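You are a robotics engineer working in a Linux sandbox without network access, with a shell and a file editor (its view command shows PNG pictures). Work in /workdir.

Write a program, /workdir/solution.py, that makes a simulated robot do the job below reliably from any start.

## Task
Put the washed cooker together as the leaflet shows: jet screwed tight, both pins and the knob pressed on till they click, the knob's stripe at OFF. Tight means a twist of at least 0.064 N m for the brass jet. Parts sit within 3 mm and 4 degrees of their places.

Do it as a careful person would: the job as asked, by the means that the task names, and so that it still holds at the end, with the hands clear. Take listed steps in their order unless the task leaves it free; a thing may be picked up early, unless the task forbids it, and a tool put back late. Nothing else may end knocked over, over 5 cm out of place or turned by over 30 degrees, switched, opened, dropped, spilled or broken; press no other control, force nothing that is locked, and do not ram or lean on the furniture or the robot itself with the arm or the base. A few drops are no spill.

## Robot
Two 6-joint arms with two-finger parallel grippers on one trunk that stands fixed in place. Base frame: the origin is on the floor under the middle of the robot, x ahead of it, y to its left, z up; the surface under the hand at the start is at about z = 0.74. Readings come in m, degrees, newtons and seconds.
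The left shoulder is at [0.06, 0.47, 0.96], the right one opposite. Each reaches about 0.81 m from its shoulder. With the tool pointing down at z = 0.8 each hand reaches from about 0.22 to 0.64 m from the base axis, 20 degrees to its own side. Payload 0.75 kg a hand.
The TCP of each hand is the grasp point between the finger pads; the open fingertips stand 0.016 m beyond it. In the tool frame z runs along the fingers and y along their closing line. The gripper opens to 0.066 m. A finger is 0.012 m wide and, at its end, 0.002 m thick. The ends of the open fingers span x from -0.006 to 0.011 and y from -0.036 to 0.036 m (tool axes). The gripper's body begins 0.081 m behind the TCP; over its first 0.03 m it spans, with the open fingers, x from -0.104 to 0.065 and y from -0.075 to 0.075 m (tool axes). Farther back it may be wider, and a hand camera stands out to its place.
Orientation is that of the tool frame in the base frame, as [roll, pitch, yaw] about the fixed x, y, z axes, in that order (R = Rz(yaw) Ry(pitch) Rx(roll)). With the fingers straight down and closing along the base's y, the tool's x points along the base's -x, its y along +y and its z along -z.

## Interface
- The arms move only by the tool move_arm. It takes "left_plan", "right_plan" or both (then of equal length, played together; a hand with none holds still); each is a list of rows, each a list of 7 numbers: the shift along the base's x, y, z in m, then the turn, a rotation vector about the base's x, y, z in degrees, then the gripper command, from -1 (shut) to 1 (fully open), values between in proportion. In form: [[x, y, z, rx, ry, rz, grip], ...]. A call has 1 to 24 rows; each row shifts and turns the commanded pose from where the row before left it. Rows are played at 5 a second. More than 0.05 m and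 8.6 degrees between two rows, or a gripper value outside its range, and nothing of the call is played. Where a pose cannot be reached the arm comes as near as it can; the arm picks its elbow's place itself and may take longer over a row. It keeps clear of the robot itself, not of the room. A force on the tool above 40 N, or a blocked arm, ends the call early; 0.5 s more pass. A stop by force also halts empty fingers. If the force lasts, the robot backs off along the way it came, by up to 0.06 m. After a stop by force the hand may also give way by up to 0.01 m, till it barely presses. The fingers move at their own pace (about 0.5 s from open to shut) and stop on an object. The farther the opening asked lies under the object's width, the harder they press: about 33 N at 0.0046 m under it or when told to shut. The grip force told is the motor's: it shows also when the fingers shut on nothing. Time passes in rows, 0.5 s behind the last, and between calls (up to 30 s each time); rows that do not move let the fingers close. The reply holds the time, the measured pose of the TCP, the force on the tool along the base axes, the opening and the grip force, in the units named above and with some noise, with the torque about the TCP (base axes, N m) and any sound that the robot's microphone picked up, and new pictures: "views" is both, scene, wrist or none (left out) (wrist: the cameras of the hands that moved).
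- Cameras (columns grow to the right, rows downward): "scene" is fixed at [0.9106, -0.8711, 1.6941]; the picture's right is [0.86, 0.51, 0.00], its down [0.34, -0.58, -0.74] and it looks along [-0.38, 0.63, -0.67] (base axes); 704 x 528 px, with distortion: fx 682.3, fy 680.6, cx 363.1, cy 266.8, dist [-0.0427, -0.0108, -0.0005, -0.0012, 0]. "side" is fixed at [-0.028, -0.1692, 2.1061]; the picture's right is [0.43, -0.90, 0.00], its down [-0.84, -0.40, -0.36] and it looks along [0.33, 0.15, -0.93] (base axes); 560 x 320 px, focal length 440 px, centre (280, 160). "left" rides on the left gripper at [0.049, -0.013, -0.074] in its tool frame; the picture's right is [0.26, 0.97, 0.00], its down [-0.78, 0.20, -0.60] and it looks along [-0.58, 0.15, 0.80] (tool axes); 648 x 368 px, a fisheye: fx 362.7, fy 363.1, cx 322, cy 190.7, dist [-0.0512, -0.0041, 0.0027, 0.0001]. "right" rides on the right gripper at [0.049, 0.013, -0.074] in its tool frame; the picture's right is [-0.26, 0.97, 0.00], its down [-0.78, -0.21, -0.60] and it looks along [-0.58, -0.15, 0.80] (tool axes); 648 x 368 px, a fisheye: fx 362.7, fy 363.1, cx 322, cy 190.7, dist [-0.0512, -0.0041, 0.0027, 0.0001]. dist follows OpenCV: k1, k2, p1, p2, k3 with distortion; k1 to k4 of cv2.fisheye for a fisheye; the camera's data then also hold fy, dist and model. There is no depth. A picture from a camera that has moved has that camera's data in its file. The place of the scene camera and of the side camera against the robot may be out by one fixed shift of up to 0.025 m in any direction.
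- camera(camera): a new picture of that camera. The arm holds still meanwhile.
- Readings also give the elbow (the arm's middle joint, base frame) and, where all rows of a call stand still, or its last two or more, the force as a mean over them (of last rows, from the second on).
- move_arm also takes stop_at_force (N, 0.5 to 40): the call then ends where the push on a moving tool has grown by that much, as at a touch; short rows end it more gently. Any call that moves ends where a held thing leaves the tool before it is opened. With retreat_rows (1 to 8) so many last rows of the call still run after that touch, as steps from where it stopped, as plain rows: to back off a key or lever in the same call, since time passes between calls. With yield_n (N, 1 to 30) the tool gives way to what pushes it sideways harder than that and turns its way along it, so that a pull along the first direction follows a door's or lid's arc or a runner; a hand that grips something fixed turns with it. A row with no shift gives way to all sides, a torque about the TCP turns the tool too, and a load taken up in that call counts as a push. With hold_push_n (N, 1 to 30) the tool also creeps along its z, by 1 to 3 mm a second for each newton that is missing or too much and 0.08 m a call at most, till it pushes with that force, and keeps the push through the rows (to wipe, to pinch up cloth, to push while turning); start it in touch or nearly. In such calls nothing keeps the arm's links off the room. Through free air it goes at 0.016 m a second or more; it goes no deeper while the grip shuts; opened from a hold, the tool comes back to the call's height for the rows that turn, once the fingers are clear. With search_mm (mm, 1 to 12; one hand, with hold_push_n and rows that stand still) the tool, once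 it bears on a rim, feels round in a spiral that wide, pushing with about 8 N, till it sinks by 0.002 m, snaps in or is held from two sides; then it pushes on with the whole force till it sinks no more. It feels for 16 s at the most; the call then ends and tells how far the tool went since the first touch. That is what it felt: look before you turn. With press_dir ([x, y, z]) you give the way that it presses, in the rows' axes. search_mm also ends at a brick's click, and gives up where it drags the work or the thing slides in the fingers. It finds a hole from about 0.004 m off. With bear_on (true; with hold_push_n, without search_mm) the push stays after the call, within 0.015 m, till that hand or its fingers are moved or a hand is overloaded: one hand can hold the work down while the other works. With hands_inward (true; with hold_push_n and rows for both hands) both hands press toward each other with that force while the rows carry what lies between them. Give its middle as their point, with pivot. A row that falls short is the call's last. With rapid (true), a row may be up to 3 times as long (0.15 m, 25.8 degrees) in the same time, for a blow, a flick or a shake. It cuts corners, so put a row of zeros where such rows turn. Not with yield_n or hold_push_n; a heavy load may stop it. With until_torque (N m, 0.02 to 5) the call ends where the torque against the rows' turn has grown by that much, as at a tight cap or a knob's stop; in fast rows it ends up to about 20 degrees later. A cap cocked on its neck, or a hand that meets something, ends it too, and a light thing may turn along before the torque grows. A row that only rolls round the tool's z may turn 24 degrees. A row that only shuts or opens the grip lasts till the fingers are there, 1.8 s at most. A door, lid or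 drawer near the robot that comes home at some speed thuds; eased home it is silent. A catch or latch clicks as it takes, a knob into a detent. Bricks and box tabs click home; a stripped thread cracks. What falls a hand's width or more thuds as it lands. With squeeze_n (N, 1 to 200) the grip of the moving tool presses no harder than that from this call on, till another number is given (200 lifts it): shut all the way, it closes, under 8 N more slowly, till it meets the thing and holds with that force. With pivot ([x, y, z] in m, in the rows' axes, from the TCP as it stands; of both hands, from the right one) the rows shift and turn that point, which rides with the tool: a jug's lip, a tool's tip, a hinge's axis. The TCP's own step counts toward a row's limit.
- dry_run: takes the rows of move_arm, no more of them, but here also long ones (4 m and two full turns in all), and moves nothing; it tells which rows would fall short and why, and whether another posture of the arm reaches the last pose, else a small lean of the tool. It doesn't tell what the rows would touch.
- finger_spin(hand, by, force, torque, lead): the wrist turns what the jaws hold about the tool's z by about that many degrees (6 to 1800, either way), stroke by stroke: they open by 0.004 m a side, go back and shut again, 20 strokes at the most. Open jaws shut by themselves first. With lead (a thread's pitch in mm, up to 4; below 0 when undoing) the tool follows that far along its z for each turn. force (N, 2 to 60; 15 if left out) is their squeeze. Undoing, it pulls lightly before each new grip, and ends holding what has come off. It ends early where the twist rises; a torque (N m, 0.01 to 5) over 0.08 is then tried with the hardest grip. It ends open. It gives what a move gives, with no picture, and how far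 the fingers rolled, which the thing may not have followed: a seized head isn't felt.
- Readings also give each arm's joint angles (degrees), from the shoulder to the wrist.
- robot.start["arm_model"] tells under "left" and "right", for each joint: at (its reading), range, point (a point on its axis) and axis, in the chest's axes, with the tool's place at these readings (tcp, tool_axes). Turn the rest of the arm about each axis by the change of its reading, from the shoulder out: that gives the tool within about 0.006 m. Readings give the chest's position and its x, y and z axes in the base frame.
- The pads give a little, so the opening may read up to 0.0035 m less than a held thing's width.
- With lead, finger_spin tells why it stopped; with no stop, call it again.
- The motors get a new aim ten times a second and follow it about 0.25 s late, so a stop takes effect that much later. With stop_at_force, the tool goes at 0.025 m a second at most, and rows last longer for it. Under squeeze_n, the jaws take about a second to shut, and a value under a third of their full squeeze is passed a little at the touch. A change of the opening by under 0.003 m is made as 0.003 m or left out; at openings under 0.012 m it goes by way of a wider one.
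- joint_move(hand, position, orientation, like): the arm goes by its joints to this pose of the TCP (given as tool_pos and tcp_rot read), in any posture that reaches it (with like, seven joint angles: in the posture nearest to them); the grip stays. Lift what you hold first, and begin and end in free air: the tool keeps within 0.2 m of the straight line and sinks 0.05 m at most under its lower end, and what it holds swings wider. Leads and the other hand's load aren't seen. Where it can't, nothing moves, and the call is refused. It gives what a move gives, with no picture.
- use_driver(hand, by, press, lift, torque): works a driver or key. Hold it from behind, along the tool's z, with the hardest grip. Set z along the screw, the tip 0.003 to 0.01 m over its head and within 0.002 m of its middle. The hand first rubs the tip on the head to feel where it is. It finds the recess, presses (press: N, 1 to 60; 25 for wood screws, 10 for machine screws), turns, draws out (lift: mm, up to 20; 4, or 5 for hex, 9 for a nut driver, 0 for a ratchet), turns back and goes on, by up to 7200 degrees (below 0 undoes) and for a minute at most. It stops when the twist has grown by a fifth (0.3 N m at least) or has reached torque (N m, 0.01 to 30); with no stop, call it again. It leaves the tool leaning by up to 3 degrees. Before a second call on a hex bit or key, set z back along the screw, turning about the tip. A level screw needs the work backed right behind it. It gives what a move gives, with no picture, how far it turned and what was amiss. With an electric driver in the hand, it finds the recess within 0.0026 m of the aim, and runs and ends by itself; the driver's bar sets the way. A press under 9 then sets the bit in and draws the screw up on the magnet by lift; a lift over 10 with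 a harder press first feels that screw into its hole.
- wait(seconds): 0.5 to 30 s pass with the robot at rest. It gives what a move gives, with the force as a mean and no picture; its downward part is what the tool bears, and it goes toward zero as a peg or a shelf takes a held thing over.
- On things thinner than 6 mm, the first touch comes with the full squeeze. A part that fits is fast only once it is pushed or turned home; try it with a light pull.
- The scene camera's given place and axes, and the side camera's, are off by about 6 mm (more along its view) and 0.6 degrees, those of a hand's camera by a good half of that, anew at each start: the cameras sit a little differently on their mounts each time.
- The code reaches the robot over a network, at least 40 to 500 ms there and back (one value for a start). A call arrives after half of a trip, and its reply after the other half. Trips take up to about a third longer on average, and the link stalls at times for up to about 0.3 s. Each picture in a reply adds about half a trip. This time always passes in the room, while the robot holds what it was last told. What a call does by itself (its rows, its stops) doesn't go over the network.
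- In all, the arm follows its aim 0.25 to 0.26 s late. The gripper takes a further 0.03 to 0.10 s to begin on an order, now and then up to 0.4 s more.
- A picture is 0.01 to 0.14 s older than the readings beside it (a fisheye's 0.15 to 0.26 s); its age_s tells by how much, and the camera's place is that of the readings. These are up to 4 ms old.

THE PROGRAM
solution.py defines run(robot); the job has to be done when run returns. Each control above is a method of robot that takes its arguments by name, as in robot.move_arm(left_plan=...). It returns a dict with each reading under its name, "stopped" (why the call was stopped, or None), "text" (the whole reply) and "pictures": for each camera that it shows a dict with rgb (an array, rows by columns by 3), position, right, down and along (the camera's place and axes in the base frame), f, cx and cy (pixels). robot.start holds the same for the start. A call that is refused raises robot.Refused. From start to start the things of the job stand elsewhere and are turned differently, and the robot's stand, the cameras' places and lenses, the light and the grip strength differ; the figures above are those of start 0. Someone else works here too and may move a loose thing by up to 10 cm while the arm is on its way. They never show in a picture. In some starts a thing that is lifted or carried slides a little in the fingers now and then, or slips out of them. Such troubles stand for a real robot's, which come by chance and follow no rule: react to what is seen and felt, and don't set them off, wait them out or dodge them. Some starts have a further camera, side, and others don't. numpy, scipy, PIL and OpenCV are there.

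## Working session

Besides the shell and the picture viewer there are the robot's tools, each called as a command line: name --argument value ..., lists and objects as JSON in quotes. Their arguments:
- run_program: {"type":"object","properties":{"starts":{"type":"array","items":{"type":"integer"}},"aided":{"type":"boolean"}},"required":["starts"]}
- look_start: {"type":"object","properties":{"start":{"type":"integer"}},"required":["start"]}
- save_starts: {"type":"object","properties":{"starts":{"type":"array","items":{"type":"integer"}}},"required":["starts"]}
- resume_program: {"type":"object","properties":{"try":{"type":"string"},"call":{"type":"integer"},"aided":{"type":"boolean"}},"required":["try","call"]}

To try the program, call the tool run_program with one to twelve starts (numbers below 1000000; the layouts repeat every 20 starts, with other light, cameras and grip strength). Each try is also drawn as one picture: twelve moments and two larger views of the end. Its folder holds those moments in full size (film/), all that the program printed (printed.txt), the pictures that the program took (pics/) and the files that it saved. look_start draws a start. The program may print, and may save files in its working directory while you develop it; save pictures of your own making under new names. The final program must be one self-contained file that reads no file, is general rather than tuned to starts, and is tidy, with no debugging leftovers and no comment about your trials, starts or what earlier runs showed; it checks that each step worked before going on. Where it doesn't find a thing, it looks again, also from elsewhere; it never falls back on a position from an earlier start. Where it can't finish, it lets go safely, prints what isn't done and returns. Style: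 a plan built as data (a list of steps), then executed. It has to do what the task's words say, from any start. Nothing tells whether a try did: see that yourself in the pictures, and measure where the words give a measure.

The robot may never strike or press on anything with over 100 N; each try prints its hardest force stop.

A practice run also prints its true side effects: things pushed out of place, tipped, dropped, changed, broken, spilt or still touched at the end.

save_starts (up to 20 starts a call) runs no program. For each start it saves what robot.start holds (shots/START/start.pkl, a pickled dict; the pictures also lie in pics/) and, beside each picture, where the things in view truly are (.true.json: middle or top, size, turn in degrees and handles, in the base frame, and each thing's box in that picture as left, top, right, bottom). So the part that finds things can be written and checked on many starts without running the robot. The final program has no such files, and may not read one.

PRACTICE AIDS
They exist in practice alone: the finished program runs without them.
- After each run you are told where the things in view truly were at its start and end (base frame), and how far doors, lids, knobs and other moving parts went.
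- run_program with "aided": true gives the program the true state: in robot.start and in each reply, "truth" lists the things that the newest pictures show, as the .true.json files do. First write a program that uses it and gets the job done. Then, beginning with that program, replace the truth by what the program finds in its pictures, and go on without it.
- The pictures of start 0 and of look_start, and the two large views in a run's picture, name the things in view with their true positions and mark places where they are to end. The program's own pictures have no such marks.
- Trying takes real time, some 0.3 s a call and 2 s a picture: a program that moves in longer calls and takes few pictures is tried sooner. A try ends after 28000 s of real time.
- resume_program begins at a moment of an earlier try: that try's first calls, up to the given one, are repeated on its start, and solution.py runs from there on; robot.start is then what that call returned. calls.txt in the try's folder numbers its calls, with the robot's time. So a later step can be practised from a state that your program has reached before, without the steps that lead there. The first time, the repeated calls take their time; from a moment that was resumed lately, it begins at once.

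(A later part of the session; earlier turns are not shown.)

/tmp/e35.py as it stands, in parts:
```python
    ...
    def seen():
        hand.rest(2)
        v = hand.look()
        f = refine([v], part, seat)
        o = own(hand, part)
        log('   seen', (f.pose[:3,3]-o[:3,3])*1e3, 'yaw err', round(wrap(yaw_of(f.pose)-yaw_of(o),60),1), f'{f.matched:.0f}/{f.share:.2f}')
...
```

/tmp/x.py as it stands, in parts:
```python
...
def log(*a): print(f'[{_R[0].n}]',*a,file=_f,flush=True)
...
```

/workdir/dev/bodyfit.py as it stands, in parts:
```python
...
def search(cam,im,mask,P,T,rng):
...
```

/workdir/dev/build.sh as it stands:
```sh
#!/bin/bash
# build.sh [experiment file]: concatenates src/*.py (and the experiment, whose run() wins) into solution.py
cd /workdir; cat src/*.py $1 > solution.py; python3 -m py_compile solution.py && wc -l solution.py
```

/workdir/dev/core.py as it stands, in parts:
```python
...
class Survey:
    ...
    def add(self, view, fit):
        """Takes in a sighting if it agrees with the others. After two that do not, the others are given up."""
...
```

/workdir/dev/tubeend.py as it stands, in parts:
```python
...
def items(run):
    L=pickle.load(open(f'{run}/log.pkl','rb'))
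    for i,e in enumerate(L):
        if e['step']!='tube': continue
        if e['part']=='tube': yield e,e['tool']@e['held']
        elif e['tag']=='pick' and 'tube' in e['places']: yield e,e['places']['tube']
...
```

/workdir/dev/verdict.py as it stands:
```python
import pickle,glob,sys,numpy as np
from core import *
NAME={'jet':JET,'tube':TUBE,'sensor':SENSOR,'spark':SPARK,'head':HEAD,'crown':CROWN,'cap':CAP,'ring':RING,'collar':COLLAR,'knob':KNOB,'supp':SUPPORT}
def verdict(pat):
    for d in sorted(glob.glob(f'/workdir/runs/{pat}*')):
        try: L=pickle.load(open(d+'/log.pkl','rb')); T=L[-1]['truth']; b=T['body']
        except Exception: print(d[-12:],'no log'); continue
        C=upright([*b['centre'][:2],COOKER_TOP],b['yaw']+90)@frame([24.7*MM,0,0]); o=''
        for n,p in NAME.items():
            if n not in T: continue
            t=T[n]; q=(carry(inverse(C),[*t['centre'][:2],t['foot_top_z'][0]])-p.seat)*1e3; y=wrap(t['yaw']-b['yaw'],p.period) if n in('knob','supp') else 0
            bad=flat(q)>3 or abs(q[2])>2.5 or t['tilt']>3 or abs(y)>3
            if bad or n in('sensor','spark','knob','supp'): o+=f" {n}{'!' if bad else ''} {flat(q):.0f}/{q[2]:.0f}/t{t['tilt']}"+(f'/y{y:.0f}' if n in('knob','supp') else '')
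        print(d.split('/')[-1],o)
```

run_program --starts '[225,318,305,313,310,317,301,303,307,309,314,316]' --aided true

```text
start 225: the program ran to its end; ended at 1678 s after 870 calls; force stops 0; side effects: none; picture: runs/056_start225/film.png
truly, at the start (base frame, m): spare cooker body middle [0.51, -0.02, 0.785], turned -90.0 degrees; mixing tube middle [0.752, -0.431, 0.757], turned 168.0 degrees; burner head middle [0.422, -0.223, 0.755], turned -102.0 degrees; brass burner crown middle [0.401, -0.323, 0.754], turned -102.0 degrees; burner cap middle [0.435, -0.417, 0.751], turned -102.0 degrees; drip ring middle [0.578, -0.308, 0.753], turned -102.0 degrees; spare pan support middle [0.546, 0.314, 0.774], turned 102.0 degrees; knob collar middle [0.384, 0.38, 0.748], turned -90.0 degrees; spare cooker knob middle [0.383, 0.306, 0.756], turned -90.0 degrees; spark pin middle [0.383, 0.197, 0.765], turned 90.0 degrees; flame sensor middle [0.383, 0.237, 0.765], turned 90.0 degrees; pin block middle [0.383, 0.217, 0.75], turned -90.0 degrees; burner tray middle [0.51, -0.33, 0.747], turned -102.0 degrees; pan support tray middle [0.501, 0.291, 0.747], turned -90.0 degrees
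truly, at the end (base frame, m): spare cooker body middle [0.51, -0.02, 0.785], turned -90.0 degrees; mixing tube middle [0.535, -0.02, 0.809], turned -145.0 degrees; burner head middle [0.535, -0.021, 0.818], turned -125.0 degrees; brass burner crown middle [0.534, -0.021, 0.828], turned -125.0 degrees; burner cap middle [0.534, -0.022, 0.84], turned -102.0 degrees; drip ring middle [0.535, -0.02, 0.819], turned -15.0 degrees; spare pan support middle [0.536, -0.021, 0.84], turned -1.0 degrees; knob collar middle [0.405, -0.108, 0.815], turned -91.0 degrees; spare cooker knob middle [0.405, -0.108, 0.832], turned -90.0 degrees; spark pin middle [0.498, 0.017, 0.831], turned 79.0 degrees; flame sensor middle [0.498, -0.057, 0.83], turned 43.0 degrees; pin block middle [0.383, 0.215, 0.75], turned -92.0 degrees; burner tray middle [0.51, -0.33, 0.747], turned -102.0 degrees; pan support tray middle [0.501, 0.291, 0.747], turned -90.0 degrees
flame sensor: the fingers met something beside the flame sensor
The cooker is put together.

start 318: the program ran to its end; ended at 2084 s after 910 calls; force stops 0; side effects: none; picture: runs/056_start318/film.png
truly, at the start (base frame, m): spare cooker body middle [0.477, 0.028, 0.785], turned -3.0 degrees; mixing tube middle [0.57, -0.383, 0.761], turned -90.0 degrees; burner head middle [0.352, -0.194, 0.755], turned -90.0 degrees; brass burner crown middle [0.352, -0.296, 0.754], turned -90.0 degrees; burner cap middle [0.405, -0.381, 0.751], turned -90.0 degrees; drip ring middle [0.522, -0.244, 0.753], turned -90.0 degrees; spare pan support middle [0.5, 0.356, 0.774], turned -85.0 degrees; knob collar middle [0.327, 0.435, 0.748], turned -68.0 degrees; brass jet middle [0.49, -0.383, 0.754], turned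 90.0 degrees; spare cooker knob middle [0.359, 0.338, 0.756], turned -4.0 degrees; spark pin middle [0.337, 0.246, 0.765], turned 95.0 degrees; flame sensor middle [0.334, 0.285, 0.765], turned 95.0 degrees; pin block middle [0.336, 0.266, 0.75], turned -85.0 degrees; pan support tray middle [0.446, 0.351, 0.747], turned -85.0 degrees; burner tray middle [0.46, -0.28, 0.747], turned -90.0 degrees
truly, at the end (base frame, m): spare cooker body middle [0.477, 0.028, 0.785], turned -3.0 degrees; mixing tube middle [0.478, 0.052, 0.809], turned -27.0 degrees; burner head middle [0.478, 0.052, 0.818], turned -122.0 degrees; brass burner crown middle [0.478, 0.052, 0.828], turned -27.0 degrees; burner cap middle [0.477, 0.051, 0.84], turned 21.0 degrees; drip ring middle [0.478, 0.053, 0.819], turned -66.0 degrees; spare pan support middle [0.476, 0.054, 0.84], turned -93.0 degrees; knob collar middle [0.56, -0.081, 0.815], turned -52.0 degrees; spare cooker knob middle [0.56, -0.081, 0.832], turned -2.0 degrees; spark pin middle [0.44, 0.018, 0.831], turned 88.0 degrees; flame sensor middle [0.513, 0.014, 0.831], turned 33.0 degrees; pin block middle [0.335, 0.263, 0.75], turned -84.0 degrees; pan support tray middle [0.446, 0.351, 0.747], turned -85.0 degrees; burner tray middle [0.46, -0.28, 0.747], turned -90.0 degrees
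The cooker is put together.

start 305: the program ran to its end; ended at 1623 s after 826 calls; force stops 0; side effects: none; picture: runs/056_start305/film.png
truly, at the start (base frame, m): spare cooker body middle [0.51, -0.02, 0.785], turned -90.0 degrees; mixing tube middle [0.752, -0.431, 0.757], turned 168.0 degrees; burner head middle [0.422, -0.223, 0.755], turned -102.0 degrees; brass burner crown middle [0.401, -0.323, 0.754], turned -102.0 degrees; burner cap middle [0.435, -0.417, 0.751], turned -102.0 degrees; drip ring middle [0.578, -0.308, 0.753], turned -102.0 degrees; spare pan support middle [0.546, 0.314, 0.774], turned 102.0 degrees; knob collar middle [0.384, 0.38, 0.748], turned -90.0 degrees; brass jet middle [0.518, -0.437, 0.754], turned 78.0 degrees; spare cooker knob middle [0.383, 0.306, 0.756], turned -90.0 degrees; spark pin middle [0.383, 0.197, 0.765], turned 90.0 degrees; flame sensor middle [0.383, 0.237, 0.765], turned 90.0 degrees; pin block middle [0.383, 0.217, 0.75], turned -90.0 degrees; pan support tray middle [0.501, 0.291, 0.747], turned -90.0 degrees; burner tray middle [0.51, -0.33, 0.747], turned -102.0 degrees
truly, at the end (base frame, m): spare cooker body middle [0.511, -0.02, 0.785], turned -90.0 degrees; mixing tube middle [0.536, -0.02, 0.809], turned -144.0 degrees; burner head middle [0.535, -0.02, 0.818], turned -125.0 degrees; brass burner crown middle [0.536, -0.02, 0.828], turned -30.0 degrees; burner cap middle [0.536, -0.02, 0.84], turned -103.0 degrees; drip ring middle [0.535, -0.019, 0.819], turned -15.0 degrees; spare pan support middle [0.536, -0.02, 0.84], turned -1.0 degrees; knob collar middle [0.406, -0.108, 0.815], turned -91.0 degrees; spare cooker knob middle [0.406, -0.108, 0.832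], turned -90.0 degrees; spark pin middle [0.499, 0.017, 0.831], turned 85.0 degrees; flame sensor middle [0.499, -0.057, 0.831], turned 27.0 degrees; pin block middle [0.382, 0.22, 0.75], turned -91.0 degrees; burner tray middle [0.51, -0.33, 0.747], turned -102.0 degrees; pan support tray middle [0.501, 0.291, 0.747], turned -90.0 degrees
The cooker is put together.

start 313: the program ran to its end; ended at 1930 s after 896 calls; force stops 0; side effects: none; picture: runs/056_start313/film.png
truly, at the start (base frame, m): spare cooker body middle [0.491, -0.07, 0.785], turned -90.0 degrees; mixing tube middle [0.617, -0.486, 0.761], turned -88.0 degrees; burner head middle [0.392, -0.306, 0.755], turned -88.0 degrees; brass burner crown middle [0.396, -0.408, 0.754], turned -88.0 degrees; burner cap middle [0.452, -0.49, 0.751], turned -88.0 degrees; drip ring middle [0.564, -0.349, 0.753], turned -88.0 degrees; spare pan support middle [0.537, 0.25, 0.774], turned 86.0 degrees; knob collar middle [0.385, 0.322, 0.748], turned -94.0 degrees; brass jet middle [0.537, -0.489, 0.754], turned 92.0 degrees; spare cooker knob middle [0.38, 0.248, 0.756], turned -94.0 degrees; spark pin middle [0.372, 0.139, 0.765], turned 86.0 degrees; flame sensor middle [0.375, 0.179, 0.765], turned 86.0 degrees; pin block middle [0.374, 0.159, 0.75], turned -94.0 degrees; pan support tray middle [0.497, 0.226, 0.747], turned -94.0 degrees; burner tray middle [0.503, -0.387, 0.747], turned -88.0 degrees
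truly, at the end (base frame, m): spare cooker body middle [0.491, -0.07, 0.785], turned -90.0 degrees; mixing tube middle [0.516, -0.07, 0.809], turned -51.0 degrees; burner head middle [0.516, -0.071, 0.818], turned -63.0 degrees; brass burner crown middle [0.515, -0.071, 0.828], turned -23.0 degrees; burner cap middle [0.515, -0.072, 0.84], turned 10.0 degrees; drip ring middle [0.515, -0.069, 0.819], turned -63.0 degrees; spare pan support middle [0.515, -0.07, 0.84], turned -1.0 degrees; knob collar middle [0.386, -0.158, 0.815], turned -81.0 degrees; brass jet middle [0.516, -0.07, 0.81], turned 136.0 degrees; spare cooker knob middle [0.386, -0.158, 0.832], turned -91.0 degrees; spark pin middle [0.48, -0.033, 0.831], turned 60.0 degrees; flame sensor middle [0.479, -0.107, 0.83], turned 41.0 degrees; burner tray middle [0.503, -0.387, 0.747], turned -88.0 degrees; pin block middle [0.372, 0.158, 0.75], turned -95.0 degrees; pan support tray middle [0.497, 0.226, 0.747], turned -94.0 degrees; blue t-shirt middle [0.563, 0.7, 0.772], its own corners (two of the hem, then the upper outer ends) [[0.484, 0.695, 0.741], [0.556, 0.704, 0.741], [0.612, 0.601, 0.741], [0.508, 0.776, 0.741]], the middle of its top edge [0.647, 0.677, 0.745], 20% lying open
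brass jet: the fingers met something beside the brass jet
burner crown: the burner crown has been moved
The cooker is put together.

start 310: the program ran to its end; ended at 1428 s after 795 calls; force stops 0; side effects: none; picture: runs/056_start310/film.png
truly, at the start (base frame, m): spare cooker body middle [0.408, 0.028, 0.785], turned -88.0 degrees; mixing tube middle [0.527, -0.388, 0.761], turned -90.0 degrees; burner head middle [0.31, -0.199, 0.755], turned -90.0 degrees; brass burner crown middle [0.309, -0.301, 0.754], turned -90.0 degrees; burner cap middle [0.362, -0.386, 0.751], turned -90.0 degrees; drip ring middle [0.48, -0.249, 0.753], turned -90.0 degrees; spare pan support middle [0.472, 0.335, 0.774], turned -89.0 degrees; knob collar middle [0.298, 0.421, 0.748], turned -89.0 degrees; brass jet middle [0.447, -0.388, 0.754], turned 90.0 degrees; spare cooker knob middle [0.276, 0.34, 0.756], turned 160.0 degrees; spark pin middle [0.301, 0.238, 0.765], turned 91.0 degrees; flame sensor middle [0.301, 0.278, 0.765], turned 91.0 degrees; pin block middle [0.301, 0.258, 0.75], turned -89.0 degrees; pan support tray middle [0.418, 0.334, 0.747], turned -89.0 degrees; burner tray middle [0.417, -0.285, 0.747], turned -90.0 degrees; cooker leaflet middle [0.715, 0.109, 0.873], turned -87.0 degrees
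truly, at the end (base frame, m): spare cooker body middle [0.407, 0.028, 0.785], turned -88.0 degrees; mixing tube middle [0.432, 0.029, 0.809], turned -52.0 degrees; burner head middle [0.431, 0.029, 0.818], turned -52.0 degrees; brass burner crown middle [0.431, 0.029, 0.828], turned -16.0 degrees; burner cap middle [0.431, 0.029, 0.84], turned -111.0 degrees; drip ring middle [0.431, 0.03, 0.819], turned -37.0 degrees; spare pan support middle [0.432, 0.029, 0.84], turned -179.0 degrees; knob collar middle [0.305, -0.064, 0.815], turned -62.0 degrees; spare cooker knob middle [0.305, -0.064, 0.832], turned -87.0 degrees; spark pin middle [0.394, 0.064, 0.831], turned 92.0 degrees; flame sensor middle [0.396, -0.009, 0.831], turned 75.0 degrees; pan support tray middle [0.418, 0.334, 0.747], turned -89.0 degrees; pin block middle [0.301, 0.258, 0.75], turned -89.0 degrees; burner tray middle [0.417, -0.285, 0.747], turned -90.0 degrees
The cooker is put together.

start 317: the program ran to its end; ended at 1721 s after 911 calls; force stops 0; side effects: none; picture: runs/056_start317/film.png
truly, at the start (base frame, m): spare cooker body middle [0.471, -0.024, 0.785], turned -86.0 degrees; mixing tube middle [0.661, -0.437, 0.752], turned 84.0 degrees; burner head middle [0.352, -0.244, 0.755], turned -90.0 degrees; brass burner crown middle [0.352, -0.346, 0.754], turned -90.0 degrees; burner cap middle [0.405, -0.431, 0.751], turned -90.0 degrees; drip ring middle [0.522, -0.294, 0.753], turned -90.0 degrees; spare pan support middle [0.508, 0.302, 0.774], turned -83.0 degrees; knob collar middle [0.338, 0.366, 0.748], turned -38.0 degrees; brass jet middle [0.49, -0.433, 0.754], turned 90.0 degrees; spare cooker knob middle [0.317, 0.296, 0.756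], turned -173.0 degrees; spark pin middle [0.349, 0.187, 0.765], turned 97.0 degrees; flame sensor middle [0.344, 0.227, 0.765], turned 97.0 degrees; pin block middle [0.346, 0.207, 0.75], turned -83.0 degrees; burner tray middle [0.46, -0.33, 0.747], turned -90.0 degrees; pan support tray middle [0.454, 0.296, 0.747], turned -83.0 degrees
truly, at the end (base frame, m): spare cooker body middle [0.471, -0.024, 0.785], turned -86.0 degrees; mixing tube middle [0.495, -0.022, 0.809], turned 104.0 degrees; burner head middle [0.496, -0.023, 0.818], turned -120.0 degrees; brass burner crown middle [0.496, -0.024, 0.828], turned -13.0 degrees; burner cap middle [0.496, -0.024, 0.84], turned 11.0 degrees; drip ring middle [0.495, -0.023, 0.819], turned -65.0 degrees; spare pan support middle [0.495, -0.024, 0.84], turned -178.0 degrees; knob collar middle [0.372, -0.119, 0.815], turned -22.0 degrees; brass jet middle [0.496, -0.022, 0.81], turned 81.0 degrees; spare cooker knob middle [0.372, -0.12, 0.832], turned -87.0 degrees; spark pin middle [0.456, 0.012, 0.832], turned 96.0 degrees; flame sensor middle [0.462, -0.062, 0.831], turned 46.0 degrees; burner tray middle [0.46, -0.33, 0.747], turned -90.0 degrees; pan support tray middle [0.454, 0.296, 0.747], turned -83.0 degrees; pin block middle [0.346, 0.205, 0.75], turned -84.0 degrees; blue t-shirt middle [0.513, 0.75, 0.772], its own corners (two of the hem, then the upper outer ends) [[0.434, 0.745, 0.741], [0.506, 0.754, 0.741], [0.562, 0.651, 0.741], [0.458, 0.826, 0.741]], the middle of its top edge [0.597, 0.727, 0.745], 20% lying open
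The cooker is put together.

start 301: the program ran to its end; ended at 1526 s after 821 calls; force stops 0; side effects: none; picture: runs/056_start301/film.png
truly, at the start (base frame, m): spare cooker body middle [0.49, 0.025, 0.785], turned -90.0 degrees; mixing tube middle [0.656, -0.379, 0.761], turned 32.0 degrees; burner head middle [0.409, -0.191, 0.755], turned -91.0 degrees; brass burner crown middle [0.407, -0.293, 0.754], turned -91.0 degrees; burner cap middle [0.459, -0.379, 0.751], turned -91.0 degrees; drip ring middle [0.578, -0.243, 0.753], turned -91.0 degrees; spare pan support middle [0.531, 0.356, 0.774], turned 14.0 degrees; knob collar middle [0.373, 0.41, 0.748], turned -88.0 degrees; brass jet middle [0.544, -0.382, 0.754], turned 89.0 degrees; spare cooker knob middle [0.376, 0.336, 0.756], turned -88.0 degrees; spark pin middle [0.38, 0.227, 0.765], turned 92.0 degrees; flame sensor middle [0.379, 0.267, 0.765], turned 92.0 degrees; pin block middle [0.38, 0.247, 0.75], turned -88.0 degrees; pan support tray middle [0.494, 0.327, 0.747], turned -88.0 degrees; burner tray middle [0.516, -0.279, 0.747], turned -91.0 degrees
truly, at the end (base frame, m): spare cooker body middle [0.492, 0.025, 0.785], turned -90.0 degrees; mixing tube middle [0.518, 0.025, 0.809], turned 66.0 degrees; burner head middle [0.517, 0.025, 0.818], turned -117.0 degrees; brass burner crown middle [0.517, 0.025, 0.828], turned -118.0 degrees; burner cap middle [0.517, 0.025, 0.84], turned -116.0 degrees; drip ring middle [0.517, 0.024, 0.819], turned -76.0 degrees; spare pan support middle [0.517, 0.023, 0.84], turned -1.0 degrees; knob collar middle [0.387, -0.062, 0.815], turned 165.0 degrees; brass jet middle [0.517, 0.025, 0.81], turned 82.0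 degrees; spare cooker knob middle [0.387, -0.063, 0.832], turned -91.0 degrees; spark pin middle [0.481, 0.062, 0.831], turned 84.0 degrees; flame sensor middle [0.48, -0.012, 0.831], turned 116.0 degrees; pin block middle [0.379, 0.248, 0.75], turned -87.0 degrees; pan support tray middle [0.494, 0.327, 0.747], turned -88.0 degrees; burner tray middle [0.516, -0.279, 0.747], turned -91.0 degrees
The cooker is put together.

start 303: the program ran to its end; ended at 1941 s after 883 calls; force stops 0; side effects: none; picture: runs/056_start303/film.png
truly, at the start (base frame, m): spare cooker body middle [0.45, -0.029, 0.785], turned -88.0 degrees; mixing tube middle [0.574, -0.439, 0.761], turned -129.0 degrees; burner head middle [0.337, -0.257, 0.755], turned -88.0 degrees; brass burner crown middle [0.34, -0.359, 0.754], turned -88.0 degrees; burner cap middle [0.396, -0.442, 0.751], turned -88.0 degrees; drip ring middle [0.508, -0.301, 0.753], turned -88.0 degrees; spare pan support middle [0.498, 0.29, 0.774], turned 12.0 degrees; knob collar middle [0.325, 0.351, 0.748], turned -20.0 degrees; brass jet middle [0.481, -0.441, 0.754], turned 92.0 degrees; spare cooker knob middle [0.337, 0.287, 0.756], turned -88.0 degrees; spark pin middle [0.341, 0.178, 0.765], turned 92.0 degrees; flame sensor middle [0.339, 0.218, 0.765], turned 92.0 degrees; burner tray middle [0.448, -0.339, 0.747], turned -88.0 degrees; pin block middle [0.34, 0.198, 0.75], turned -88.0 degrees; pan support tray middle [0.456, 0.277, 0.747], turned -88.0 degrees
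truly, at the end (base frame, m): spare cooker body middle [0.449, -0.029, 0.785], turned -88.0 degrees; mixing tube middle [0.474, -0.029, 0.809], turned -80.0 degrees; burner head middle [0.474, -0.028, 0.818], turned -74.0 degrees; brass burner crown middle [0.475, -0.028, 0.828], turned -119.0 degrees; burner cap middle [0.476, -0.028, 0.84], turned 23.0 degrees; drip ring middle [0.473, -0.028, 0.819], turned -61.0 degrees; spare pan support middle [0.474, -0.027, 0.84], turned -88.0 degrees; knob collar middle [0.347, -0.121, 0.815], turned -140.0 degrees; brass jet middle [0.474, -0.029, 0.81], turned 135.0 degrees; spare cooker knob middle [0.347, -0.121, 0.832], turned -88.0 degrees; spark pin middle [0.436, 0.007, 0.831], turned 90.0 degrees; flame sensor middle [0.438, -0.067, 0.831], turned 110.0 degrees; burner tray middle [0.448, -0.339, 0.747], turned -88.0 degrees; pan support tray middle [0.456, 0.277, 0.747], turned -88.0 degrees; pin block middle [0.339, 0.198, 0.75], turned -88.0 degrees; blue t-shirt middle [0.513, 0.749, 0.772], its own corners (two of the hem, then the upper outer ends) [[0.434, 0.745, 0.741], [0.506, 0.753, 0.741], [0.562, 0.651, 0.741], [0.458, 0.826, 0.741]], the middle of its top edge [0.597, 0.727, 0.745], 20% lying open
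brass jet: the brass jet has been moved
The cooker is put together.

start 307: the program ran to its end; ended at 1607 s after 880 calls; force stops 0; side effects: none; picture: runs/056_start307/film.png
truly, at the start (base frame, m): spare cooker body middle [0.436, -0.015, 0.785], turned -93.0 degrees; mixing tube middle [0.568, -0.435, 0.761], turned -88.0 degrees; burner head middle [0.343, -0.255, 0.755], turned -88.0 degrees; brass burner crown middle [0.347, -0.356, 0.754], turned -88.0 degrees; burner cap middle [0.403, -0.439, 0.751], turned -88.0 degrees; drip ring middle [0.515, -0.298, 0.753], turned -88.0 degrees; spare pan support middle [0.463, 0.277, 0.774], turned -1.0 degrees; knob collar middle [0.319, 0.372, 0.748], turned -90.0 degrees; brass jet middle [0.488, -0.438, 0.754], turned 92.0 degrees; spare cooker knob middle [0.319, 0.298, 0.756], turned -90.0 degrees; spark pin middle [0.319, 0.189, 0.765], turned 90.0 degrees; flame sensor middle [0.319, 0.229, 0.765], turned 90.0 degrees; pin block middle [0.319, 0.209, 0.75], turned -90.0 degrees; pan support tray middle [0.437, 0.284, 0.747], turned -90.0 degrees; burner tray middle [0.454, -0.336, 0.747], turned -88.0 degrees
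truly, at the end (base frame, m): spare cooker body middle [0.503, -0.035, 0.785], turned -94.0 degrees; mixing tube middle [0.528, -0.037, 0.809], turned -39.0 degrees; burner head middle [0.529, -0.037, 0.818], turned -125.0 degrees; brass burner crown middle [0.529, -0.036, 0.828], turned -9.0 degrees; burner cap middle [0.529, -0.037, 0.84], turned 18.0 degrees; drip ring middle [0.527, -0.038, 0.819], turned -50.0 degrees; spare pan support middle [0.528, -0.039, 0.84], turned -5.0 degrees; knob collar middle [0.392, -0.116, 0.815], turned -71.0 degrees; brass jet middle [0.528, -0.037, 0.81], turned -162.0 degrees; spare cooker knob middle [0.392, -0.115, 0.832], turned -96.0 degrees; spark pin middle [0.494, 0.002, 0.831], turned 53.0 degrees; flame sensor middle [0.489, -0.071, 0.831], turned 51.0 degrees; burner tray middle [0.454, -0.336, 0.747], turned -88.0 degrees; pan support tray middle [0.44, 0.283, 0.747], turned -90.0 degrees; pin block middle [0.321, 0.209, 0.75], turned -90.0 degrees; blue t-shirt middle [0.513, 0.749, 0.772], its own corners (two of the hem, then the upper outer ends) [[0.434, 0.745, 0.741], [0.506, 0.753, 0.741], [0.562, 0.651, 0.741], [0.458, 0.826, 0.741]], the middle of its top edge [0.597, 0.727, 0.745], 20% lying open
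The cooker is put together.

start 309: the program ran to its end; ended at 1906 s after 985 calls; force stops 0; side effects: none; picture: runs/056_start309/film.png
truly, at the start (base frame, m): spare cooker body middle [0.431, -0.029, 0.785], turned -92.0 degrees; mixing tube middle [0.487, -0.427, 0.761], turned 0.0 degrees; burner head middle [0.302, -0.244, 0.755], turned -90.0 degrees; brass burner crown middle [0.302, -0.346, 0.754], turned -90.0 degrees; burner cap middle [0.355, -0.431, 0.751], turned -90.0 degrees; drip ring middle [0.472, -0.294, 0.753], turned -90.0 degrees; spare pan support middle [0.467, 0.283, 0.774], turned -88.0 degrees; knob collar middle [0.292, 0.364, 0.748], turned -88.0 degrees; brass jet middle [0.44, -0.433, 0.754], turned 90.0 degrees; spare cooker knob middle [0.295, 0.29, 0.756], turned -88.0 degrees; spark pin middle [0.3, 0.181, 0.765], turned 92.0 degrees; flame sensor middle [0.298, 0.221, 0.765], turned 92.0 degrees; pin block middle [0.299, 0.201, 0.75], turned -88.0 degrees; pan support tray middle [0.413, 0.281, 0.747], turned -88.0 degrees; burner tray middle [0.41, -0.33, 0.747], turned -90.0 degrees
truly, at the end (base frame, m): spare cooker body middle [0.431, -0.029, 0.785], turned -92.0 degrees; mixing tube middle [0.456, -0.03, 0.809], turned 46.0 degrees; burner head middle [0.457, -0.03, 0.818], turned -93.0 degrees; brass burner crown middle [0.457, -0.029, 0.828], turned -20.0 degrees; burner cap middle [0.457, -0.029, 0.84], turned 17.0 degrees; drip ring middle [0.456, -0.029, 0.819], turned -147.0 degrees; spare pan support middle [0.455, -0.029, 0.84], turned 178.0 degrees; knob collar middle [0.322, -0.113, 0.815], turned 162.0 degrees; spare cooker knob middle [0.322, -0.113, 0.832],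 turned -92.0 degrees; spark pin middle [0.421, 0.009, 0.831], turned 87.0 degrees; flame sensor middle [0.417, -0.065, 0.83], turned 131.0 degrees; burner tray middle [0.41, -0.33, 0.747], turned -90.0 degrees; pan support tray middle [0.414, 0.28, 0.747], turned -88.0 degrees; pin block middle [0.3, 0.201, 0.75], turned -89.0 degrees; blue t-shirt middle [0.463, 0.749, 0.772], its own corners (two of the hem, then the upper outer ends) [[0.384, 0.745, 0.741], [0.456, 0.753, 0.741], [0.512, 0.651, 0.741], [0.408, 0.826, 0.741]], the middle of its top edge [0.547, 0.727, 0.745], 20% lying open
spark pin: the fingers met something beside the spark pin
drip ring: the drip ring sits askew
The cooker is put together.

start 314: the program ran to its end; ended at 1535 s after 839 calls; force stops 0; side effects: none; picture: runs/056_start314/film.png
truly, at the start (base frame, m): spare cooker body middle [0.472, -0.022, 0.785], turned -89.0 degrees; mixing tube middle [0.55, -0.439, 0.761], turned -89.0 degrees; burner head middle [0.329, -0.254, 0.755], turned -89.0 degrees; brass burner crown middle [0.331, -0.356, 0.754], turned -89.0 degrees; burner cap middle [0.385, -0.44, 0.751], turned -89.0 degrees; drip ring middle [0.5, -0.301, 0.753], turned -89.0 degrees; spare pan support middle [0.503, 0.286, 0.774], turned -91.0 degrees; knob collar middle [0.333, 0.378, 0.748], turned -91.0 degrees; brass jet middle [0.47, -0.441, 0.754], turned 91.0 degrees; spare cooker knob middle [0.331, 0.304, 0.756], turned -91.0 degrees; spark pin middle [0.329, 0.195, 0.765], turned 89.0 degrees; flame sensor middle [0.33, 0.235, 0.765], turned 89.0 degrees; pin block middle [0.329, 0.215, 0.75], turned -91.0 degrees; burner tray middle [0.438, -0.338, 0.747], turned -89.0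 degrees; pan support tray middle [0.449, 0.287, 0.747], turned -91.0 degrees
truly, at the end (base frame, m): spare cooker body middle [0.471, -0.022, 0.785], turned -89.0 degrees; mixing tube middle [0.496, -0.022, 0.809], turned -41.0 degrees; burner head middle [0.496, -0.022, 0.818], turned -124.0 degrees; brass burner crown middle [0.496, -0.023, 0.828], turned -4.0 degrees; burner cap middle [0.497, -0.022, 0.84], turned 20.0 degrees; drip ring middle [0.496, -0.021, 0.819], turned -56.0 degrees; spare pan support middle [0.497, -0.021, 0.84], turned -90.0 degrees; knob collar middle [0.367, -0.111, 0.815], turned -67.0 degrees; spare cooker knob middle [0.367, -0.111, 0.832], turned -89.0 degrees; spark pin middle [0.459, 0.015, 0.831], turned 89.0 degrees; flame sensor middle [0.46, -0.06, 0.832], turned 12.0 degrees; burner tray middle [0.438, -0.338, 0.747], turned -89.0 degrees; pan support tray middle [0.449, 0.287, 0.747], turned -91.0 degrees; pin block middle [0.33, 0.213, 0.75], turned -92.0 degrees; blue t-shirt middle [0.513, 0.749, 0.772], its own corners (two of the hem, then the upper outer ends) [[0.434, 0.745, 0.741], [0.506, 0.753, 0.741], [0.562, 0.651, 0.741], [0.458, 0.826, 0.741]], the middle of its top edge [0.597, 0.727, 0.745], 20% lying open
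The cooker is put together.

start 316: the program ran to its end; ended at 1983 s after 923 calls; force stops 0; side effects: none; picture: runs/056_start316/film.png
truly, at the start (base frame, m): spare cooker body middle [0.442, 0.025, 0.785], turned -91.0 degrees; mixing tube middle [0.577, -0.388, 0.761], turned -90.0 degrees; burner head middle [0.359, -0.199, 0.755], turned -90.0 degrees; brass burner crown middle [0.359, -0.301, 0.754], turned -90.0 degrees; burner cap middle [0.412, -0.386, 0.751], turned -90.0 degrees; drip ring middle [0.529, -0.249, 0.753], turned -90.0 degrees; spare pan support middle [0.492, 0.337, 0.774], turned -90.0 degrees; knob collar middle [0.32, 0.424, 0.748], turned -90.0 degrees; brass jet middle [0.497, -0.388, 0.754], turned 90.0 degrees; spare cooker knob middle [0.299, 0.345, 0.756], turned 87.0 degrees; spark pin middle [0.321, 0.241, 0.765], turned 90.0 degrees; flame sensor middle [0.321, 0.281, 0.765], turned 90.0 degrees; pin block middle [0.321, 0.261, 0.75], turned -90.0 degrees; pan support tray middle [0.438, 0.337, 0.747], turned -90.0 degrees; burner tray middle [0.467, -0.285, 0.747], turned -90.0 degrees
truly, at the end (base frame, m): spare cooker body middle [0.443, 0.025, 0.785], turned -91.0 degrees; mixing tube middle [0.468, 0.024, 0.809], turned -59.0 degrees; burner head middle [0.468, 0.024, 0.818], turned -44.0 degrees; brass burner crown middle [0.469, 0.024, 0.828], turned -19.0 degrees; burner cap middle [0.468, 0.024, 0.84], turned -104.0 degrees; drip ring middle [0.467, 0.025, 0.819], turned -29.0 degrees; spare pan support middle [0.467, 0.026, 0.84], turned 179.0 degrees; knob collar middle [0.336, -0.061, 0.815], turned -77.0 degrees; brass jet middle [0.468, 0.024, 0.81], turned 85.0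 degrees; spare cooker knob middle [0.336, -0.061, 0.832], turned -91.0 degrees; spark pin middle [0.432, 0.062, 0.831], turned 81.0 degrees; flame sensor middle [0.43, -0.012, 0.831], turned 56.0 degrees; pin block middle [0.32, 0.264, 0.75], turned -90.0 degrees; pan support tray middle [0.438, 0.337, 0.747], turned -90.0 degrees; burner tray middle [0.467, -0.285, 0.747], turned -90.0 degrees
knob collar: stopped in row 3 (left hand): the held thing left the tool; the commanded pose is now the measured one
The cooker is put together.
```

```bash
cd /workdir; rm -rf tmp/src_v7; cp -r src tmp/src_v7; cd dev; cat ../src/*.py > core.py; python3 -c "
from verdict import verdict
verdict('056')"; cd ..; python3 - <<'EOF'
import glob,re,collections,numpy as np
np.set_printoptions(precision=0,suppress=True,linewidth=200)
C=collections.defaultdict(list)
for d in sorted(glob.glob('runs/056*')):
    step='';seen=set()
    for l in open(d+'/log.txt'):
        m=re.search(r'STEP (\w+)',l)
        if m: step=m[1]
        m=re.search(r'swoop \[([^\]]*)\]',l)
        if m and step not in seen: seen.add(step); C[step].append(float(m[1].split()[2]))
for k,v in C.items(): print(k,np.array(v))
EOF
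for r in 056_start225 056_start309 056_start313; do echo == $r; grep -B7 "met something\|askew" runs/$r/log.txt | cut -c1-190; done
```

```text
056_start225  sensor 0/-1/t1 spark 0/0/t0 knob 0/0/t0/y0 supp 2/1/t0/y-1
056_start301  sensor 0/0/t1 spark 1/0/t1 knob 0/0/t0/y-1 supp 2/1/t0/y-1
056_start303  sensor 1/0/t1 spark 1/0/t0 knob 0/0/t0/y0 supp 1/1/t0/y0
056_start305  sensor 0/-1/t1 spark 0/0/t1 knob 0/0/t0/y0 supp 0/1/t0/y-1
056_start307  sensor 1/0/t1 spark 1/0/t0 knob 1/0/t0/y-2 supp 2/1/t0/y-1
056_start309  sensor 1/-1/t1 spark 1/0/t2 knob 1/0/t0/y0 supp 1/1/t0/y0
056_start310  sensor 0/0/t1 spark 1/0/t1 knob 0/0/t0/y1 supp 0/1/t0/y-1
056_start313  sensor 0/-1/t0 spark 1/0/t1 knob 0/0/t0/y-1 supp 1/1/t0/y-1
056_start314  sensor 1/1/t1 spark 1/0/t1 knob 1/0/t0/y0 supp 1/1/t0/y-1
056_start316  sensor 0/0/t1 spark 1/0/t0 knob 0/0/t0/y0 supp 2/1/t0/y0
056_start317  sensor 1/0/t0 spark 0/0/t1 knob 1/0/t0/y-1 supp 2/1/t0/y-2
056_start318  sensor 0/0/t0 spark 1/0/t1 knob 1/0/t0/y1 supp 3/1/t0/y0
jet [-3.  0. -4. -3. -1.  2. -3. -3. -3. -3. -3. -1.]
tube [ 1. -2. -2.  1.  1. -2. -2. -3. -4. -2.  0. -3.]
sensor [-1. -1. -2. -1. -1. -2. -0. -2. -2. -1. -2. -2.]
spark [-3. -1.  1. -4. -1.  4. -2.  1. -3. -3. -3. -4.]
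head [-1. -2.  4. -3. -3. -0. -1. -6. -1. -2. -2. -2.]
crown [-1. -3. -2. -2. -2. -2. -3. -3. -4. -3. -2. -3.]
cap [-2. -2. -1. -3. -1. -2. -2. -1. -1. -2. -0. -2.]
ring [-2. -3.  2.  2. -3. -1. -4. -3. -4. -2. -3.  0.]
collar [-3. -1. -0. -4.  0. -5.  0. -3. -0. -1. -7.  1.]
knob [-3. -3. -1. -3. -2. -3. -0.  2. -4. -1. -4. -2.]
supp [-2. -2. -3. -4. -2. -3. -2. -6. -3. -3. -6. -2.]
== 056_start225
[382]   inspect [ 0.1 -0.1  0.4] [-0.8 -0.7 -0. ] 130/0.71 cooker 384/0.75 227/0. | T-seat [0.3 0.  0.5] yaw 169 Ttilt 1
[382] STEP sensorS 782s
[386]   find_cooker right [0.1 0.1 0.  0.  0.  0.1]
[386]   grip right 9 azimuth 48 radial 43 toward None
[388]   see_cooker True [ 0.1  0.5  0.   0.   0.  -0.1] 253/0.63
[390]   settle 2 [ 0.3  0.1  0.6 -0.2  0.1  0.1]
[397]   sink [ 1.5  0.4  3.5 -0.   0.3 -0. ] F [-9.9, -11.3, 0.8] 253/0.63
[397]   RECOVER  the fingers met something beside the flame sensor 
== 056_start309
[443]   left T-seat [-0.4  0.5 -0.5] yaw -137 Ttilt 1 -> T-seat [-0.4  0.5 -0.5] yaw -137 Ttilt 1
[452]   inspect [-0.1  0.2  0.4] [0.  0.8 0. ] 120/0.71 cooker 339/0.73 215/0. | T-seat [-0.4  0.5 -0.5] yaw -137 Ttilt 1
[452] STEP sparkS 896s
[452]   grip right 6 azimuth 45 radial 53 toward 121
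[454]   see_cooker True [ 0.2 -0.3  0.   0.   0.   0.2] 361/0.72
[456]   settle 2 [ 0.2 -0.4 -0.1 -0.2  0.   0. ]
[462]   sink [ 0.7  1.1  8.9  0.1 -0.1  0.1] F [-4.9, -6.5, 0.4] 361/0.72
[462]   RECOVER  the fingers met something beside the spark pin 
--
[662]     swoop [ 0.3  0.2 -0.8 -0.3  0.1  0.2]
[662]   settle 2 [ 0.3  0.2 -0.8 -0.3  0.1  0.2]
[673]   sink [1.1 2.4 1.9 0.3 0.1 0.4] F [0.8, 4.5, 5.9] T-seat [1.3 0.9 0.5] yaw -1 Ttilt 2
[673]   before let go [2.7 1.1 1.5] push 0.0
[677]   left T-seat [1.3 0.9 0.5] yaw -1 Ttilt 2 -> T-seat [ 2.2  3.9 -0.5] yaw 0 Ttilt 2
[683]   inspect [0.9 3.  2. ] [-0.9 -0.1 -0. ] 295/0.59 cooker 455/0.69 436/0. | T-seat [ 2.2  3.9 -0.5] yaw 0 Ttilt 2
[689]   inspect [1.5 2.7 2.3] [-0.7  0.6 -0. ] 293/0.59 cooker 428/0.64 462/0. | T-seat [ 2.2  3.9 -0.5] yaw 0 Ttilt 2
[689]   RECOVER  the drip ring sits askew 
== 056_start313
[204]   sink [-0.1 -0.3 -0.9  0.1  0.3  0.2] F [3.1, 3.0, 1.6] 286/0.65
[207]    STOP stopped in row 6 (right hand): the torque grew by the amount asked; the commande
[207]   stroke 36 True [13.8 13.5] T [  0 -15] turned 2.0 T-seat [0.3 0.  0. ] yaw -135 Ttilt 0
[211]   left T-seat [0.3 0.  0. ] yaw -135 Ttilt 0 -> T-seat [0.3 0.  0. ] yaw -135 Ttilt 0
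[214]   see_cooker True [-0.1 -0.1  0.   0.   0.  -0.3] 286/0.65
[216]   settle 2 [ 0.2  0.  -0.   0.2 -0.1 -0.2]
[222]   sink [ 2.3  2.7  4.8  0.7 -0.4  0. ] F [-0.5, -0.7, 1.7] 286/0.65
[222]   RECOVER  the fingers met something beside the brass jet 
```

```bash
cd /workdir; dev/build.sh; cp solution.py tmp/final_c.py; awk 'length>125' solution.py | wc -l; grep -n "open(\|pickle\|truth\|import \|print(" solution.py; grep -n -i "trial\|start [0-9]\|earlier\|debug\|todo" solution.py
```

```text
1978 solution.py
0
6:import copy
7:from collections import Counter, namedtuple
8:from itertools import product
10:import cv2
11:import numpy as np
12:from scipy.optimize import least_squares
13:from scipy.spatial.transform import Rotation
1949:                print(f"{step.part.name}: {setback}")
1968:            print(setback)
1978:    print("Not done: " + ", ".join(undone) + "." if undone else "The cooker is put together.")
```

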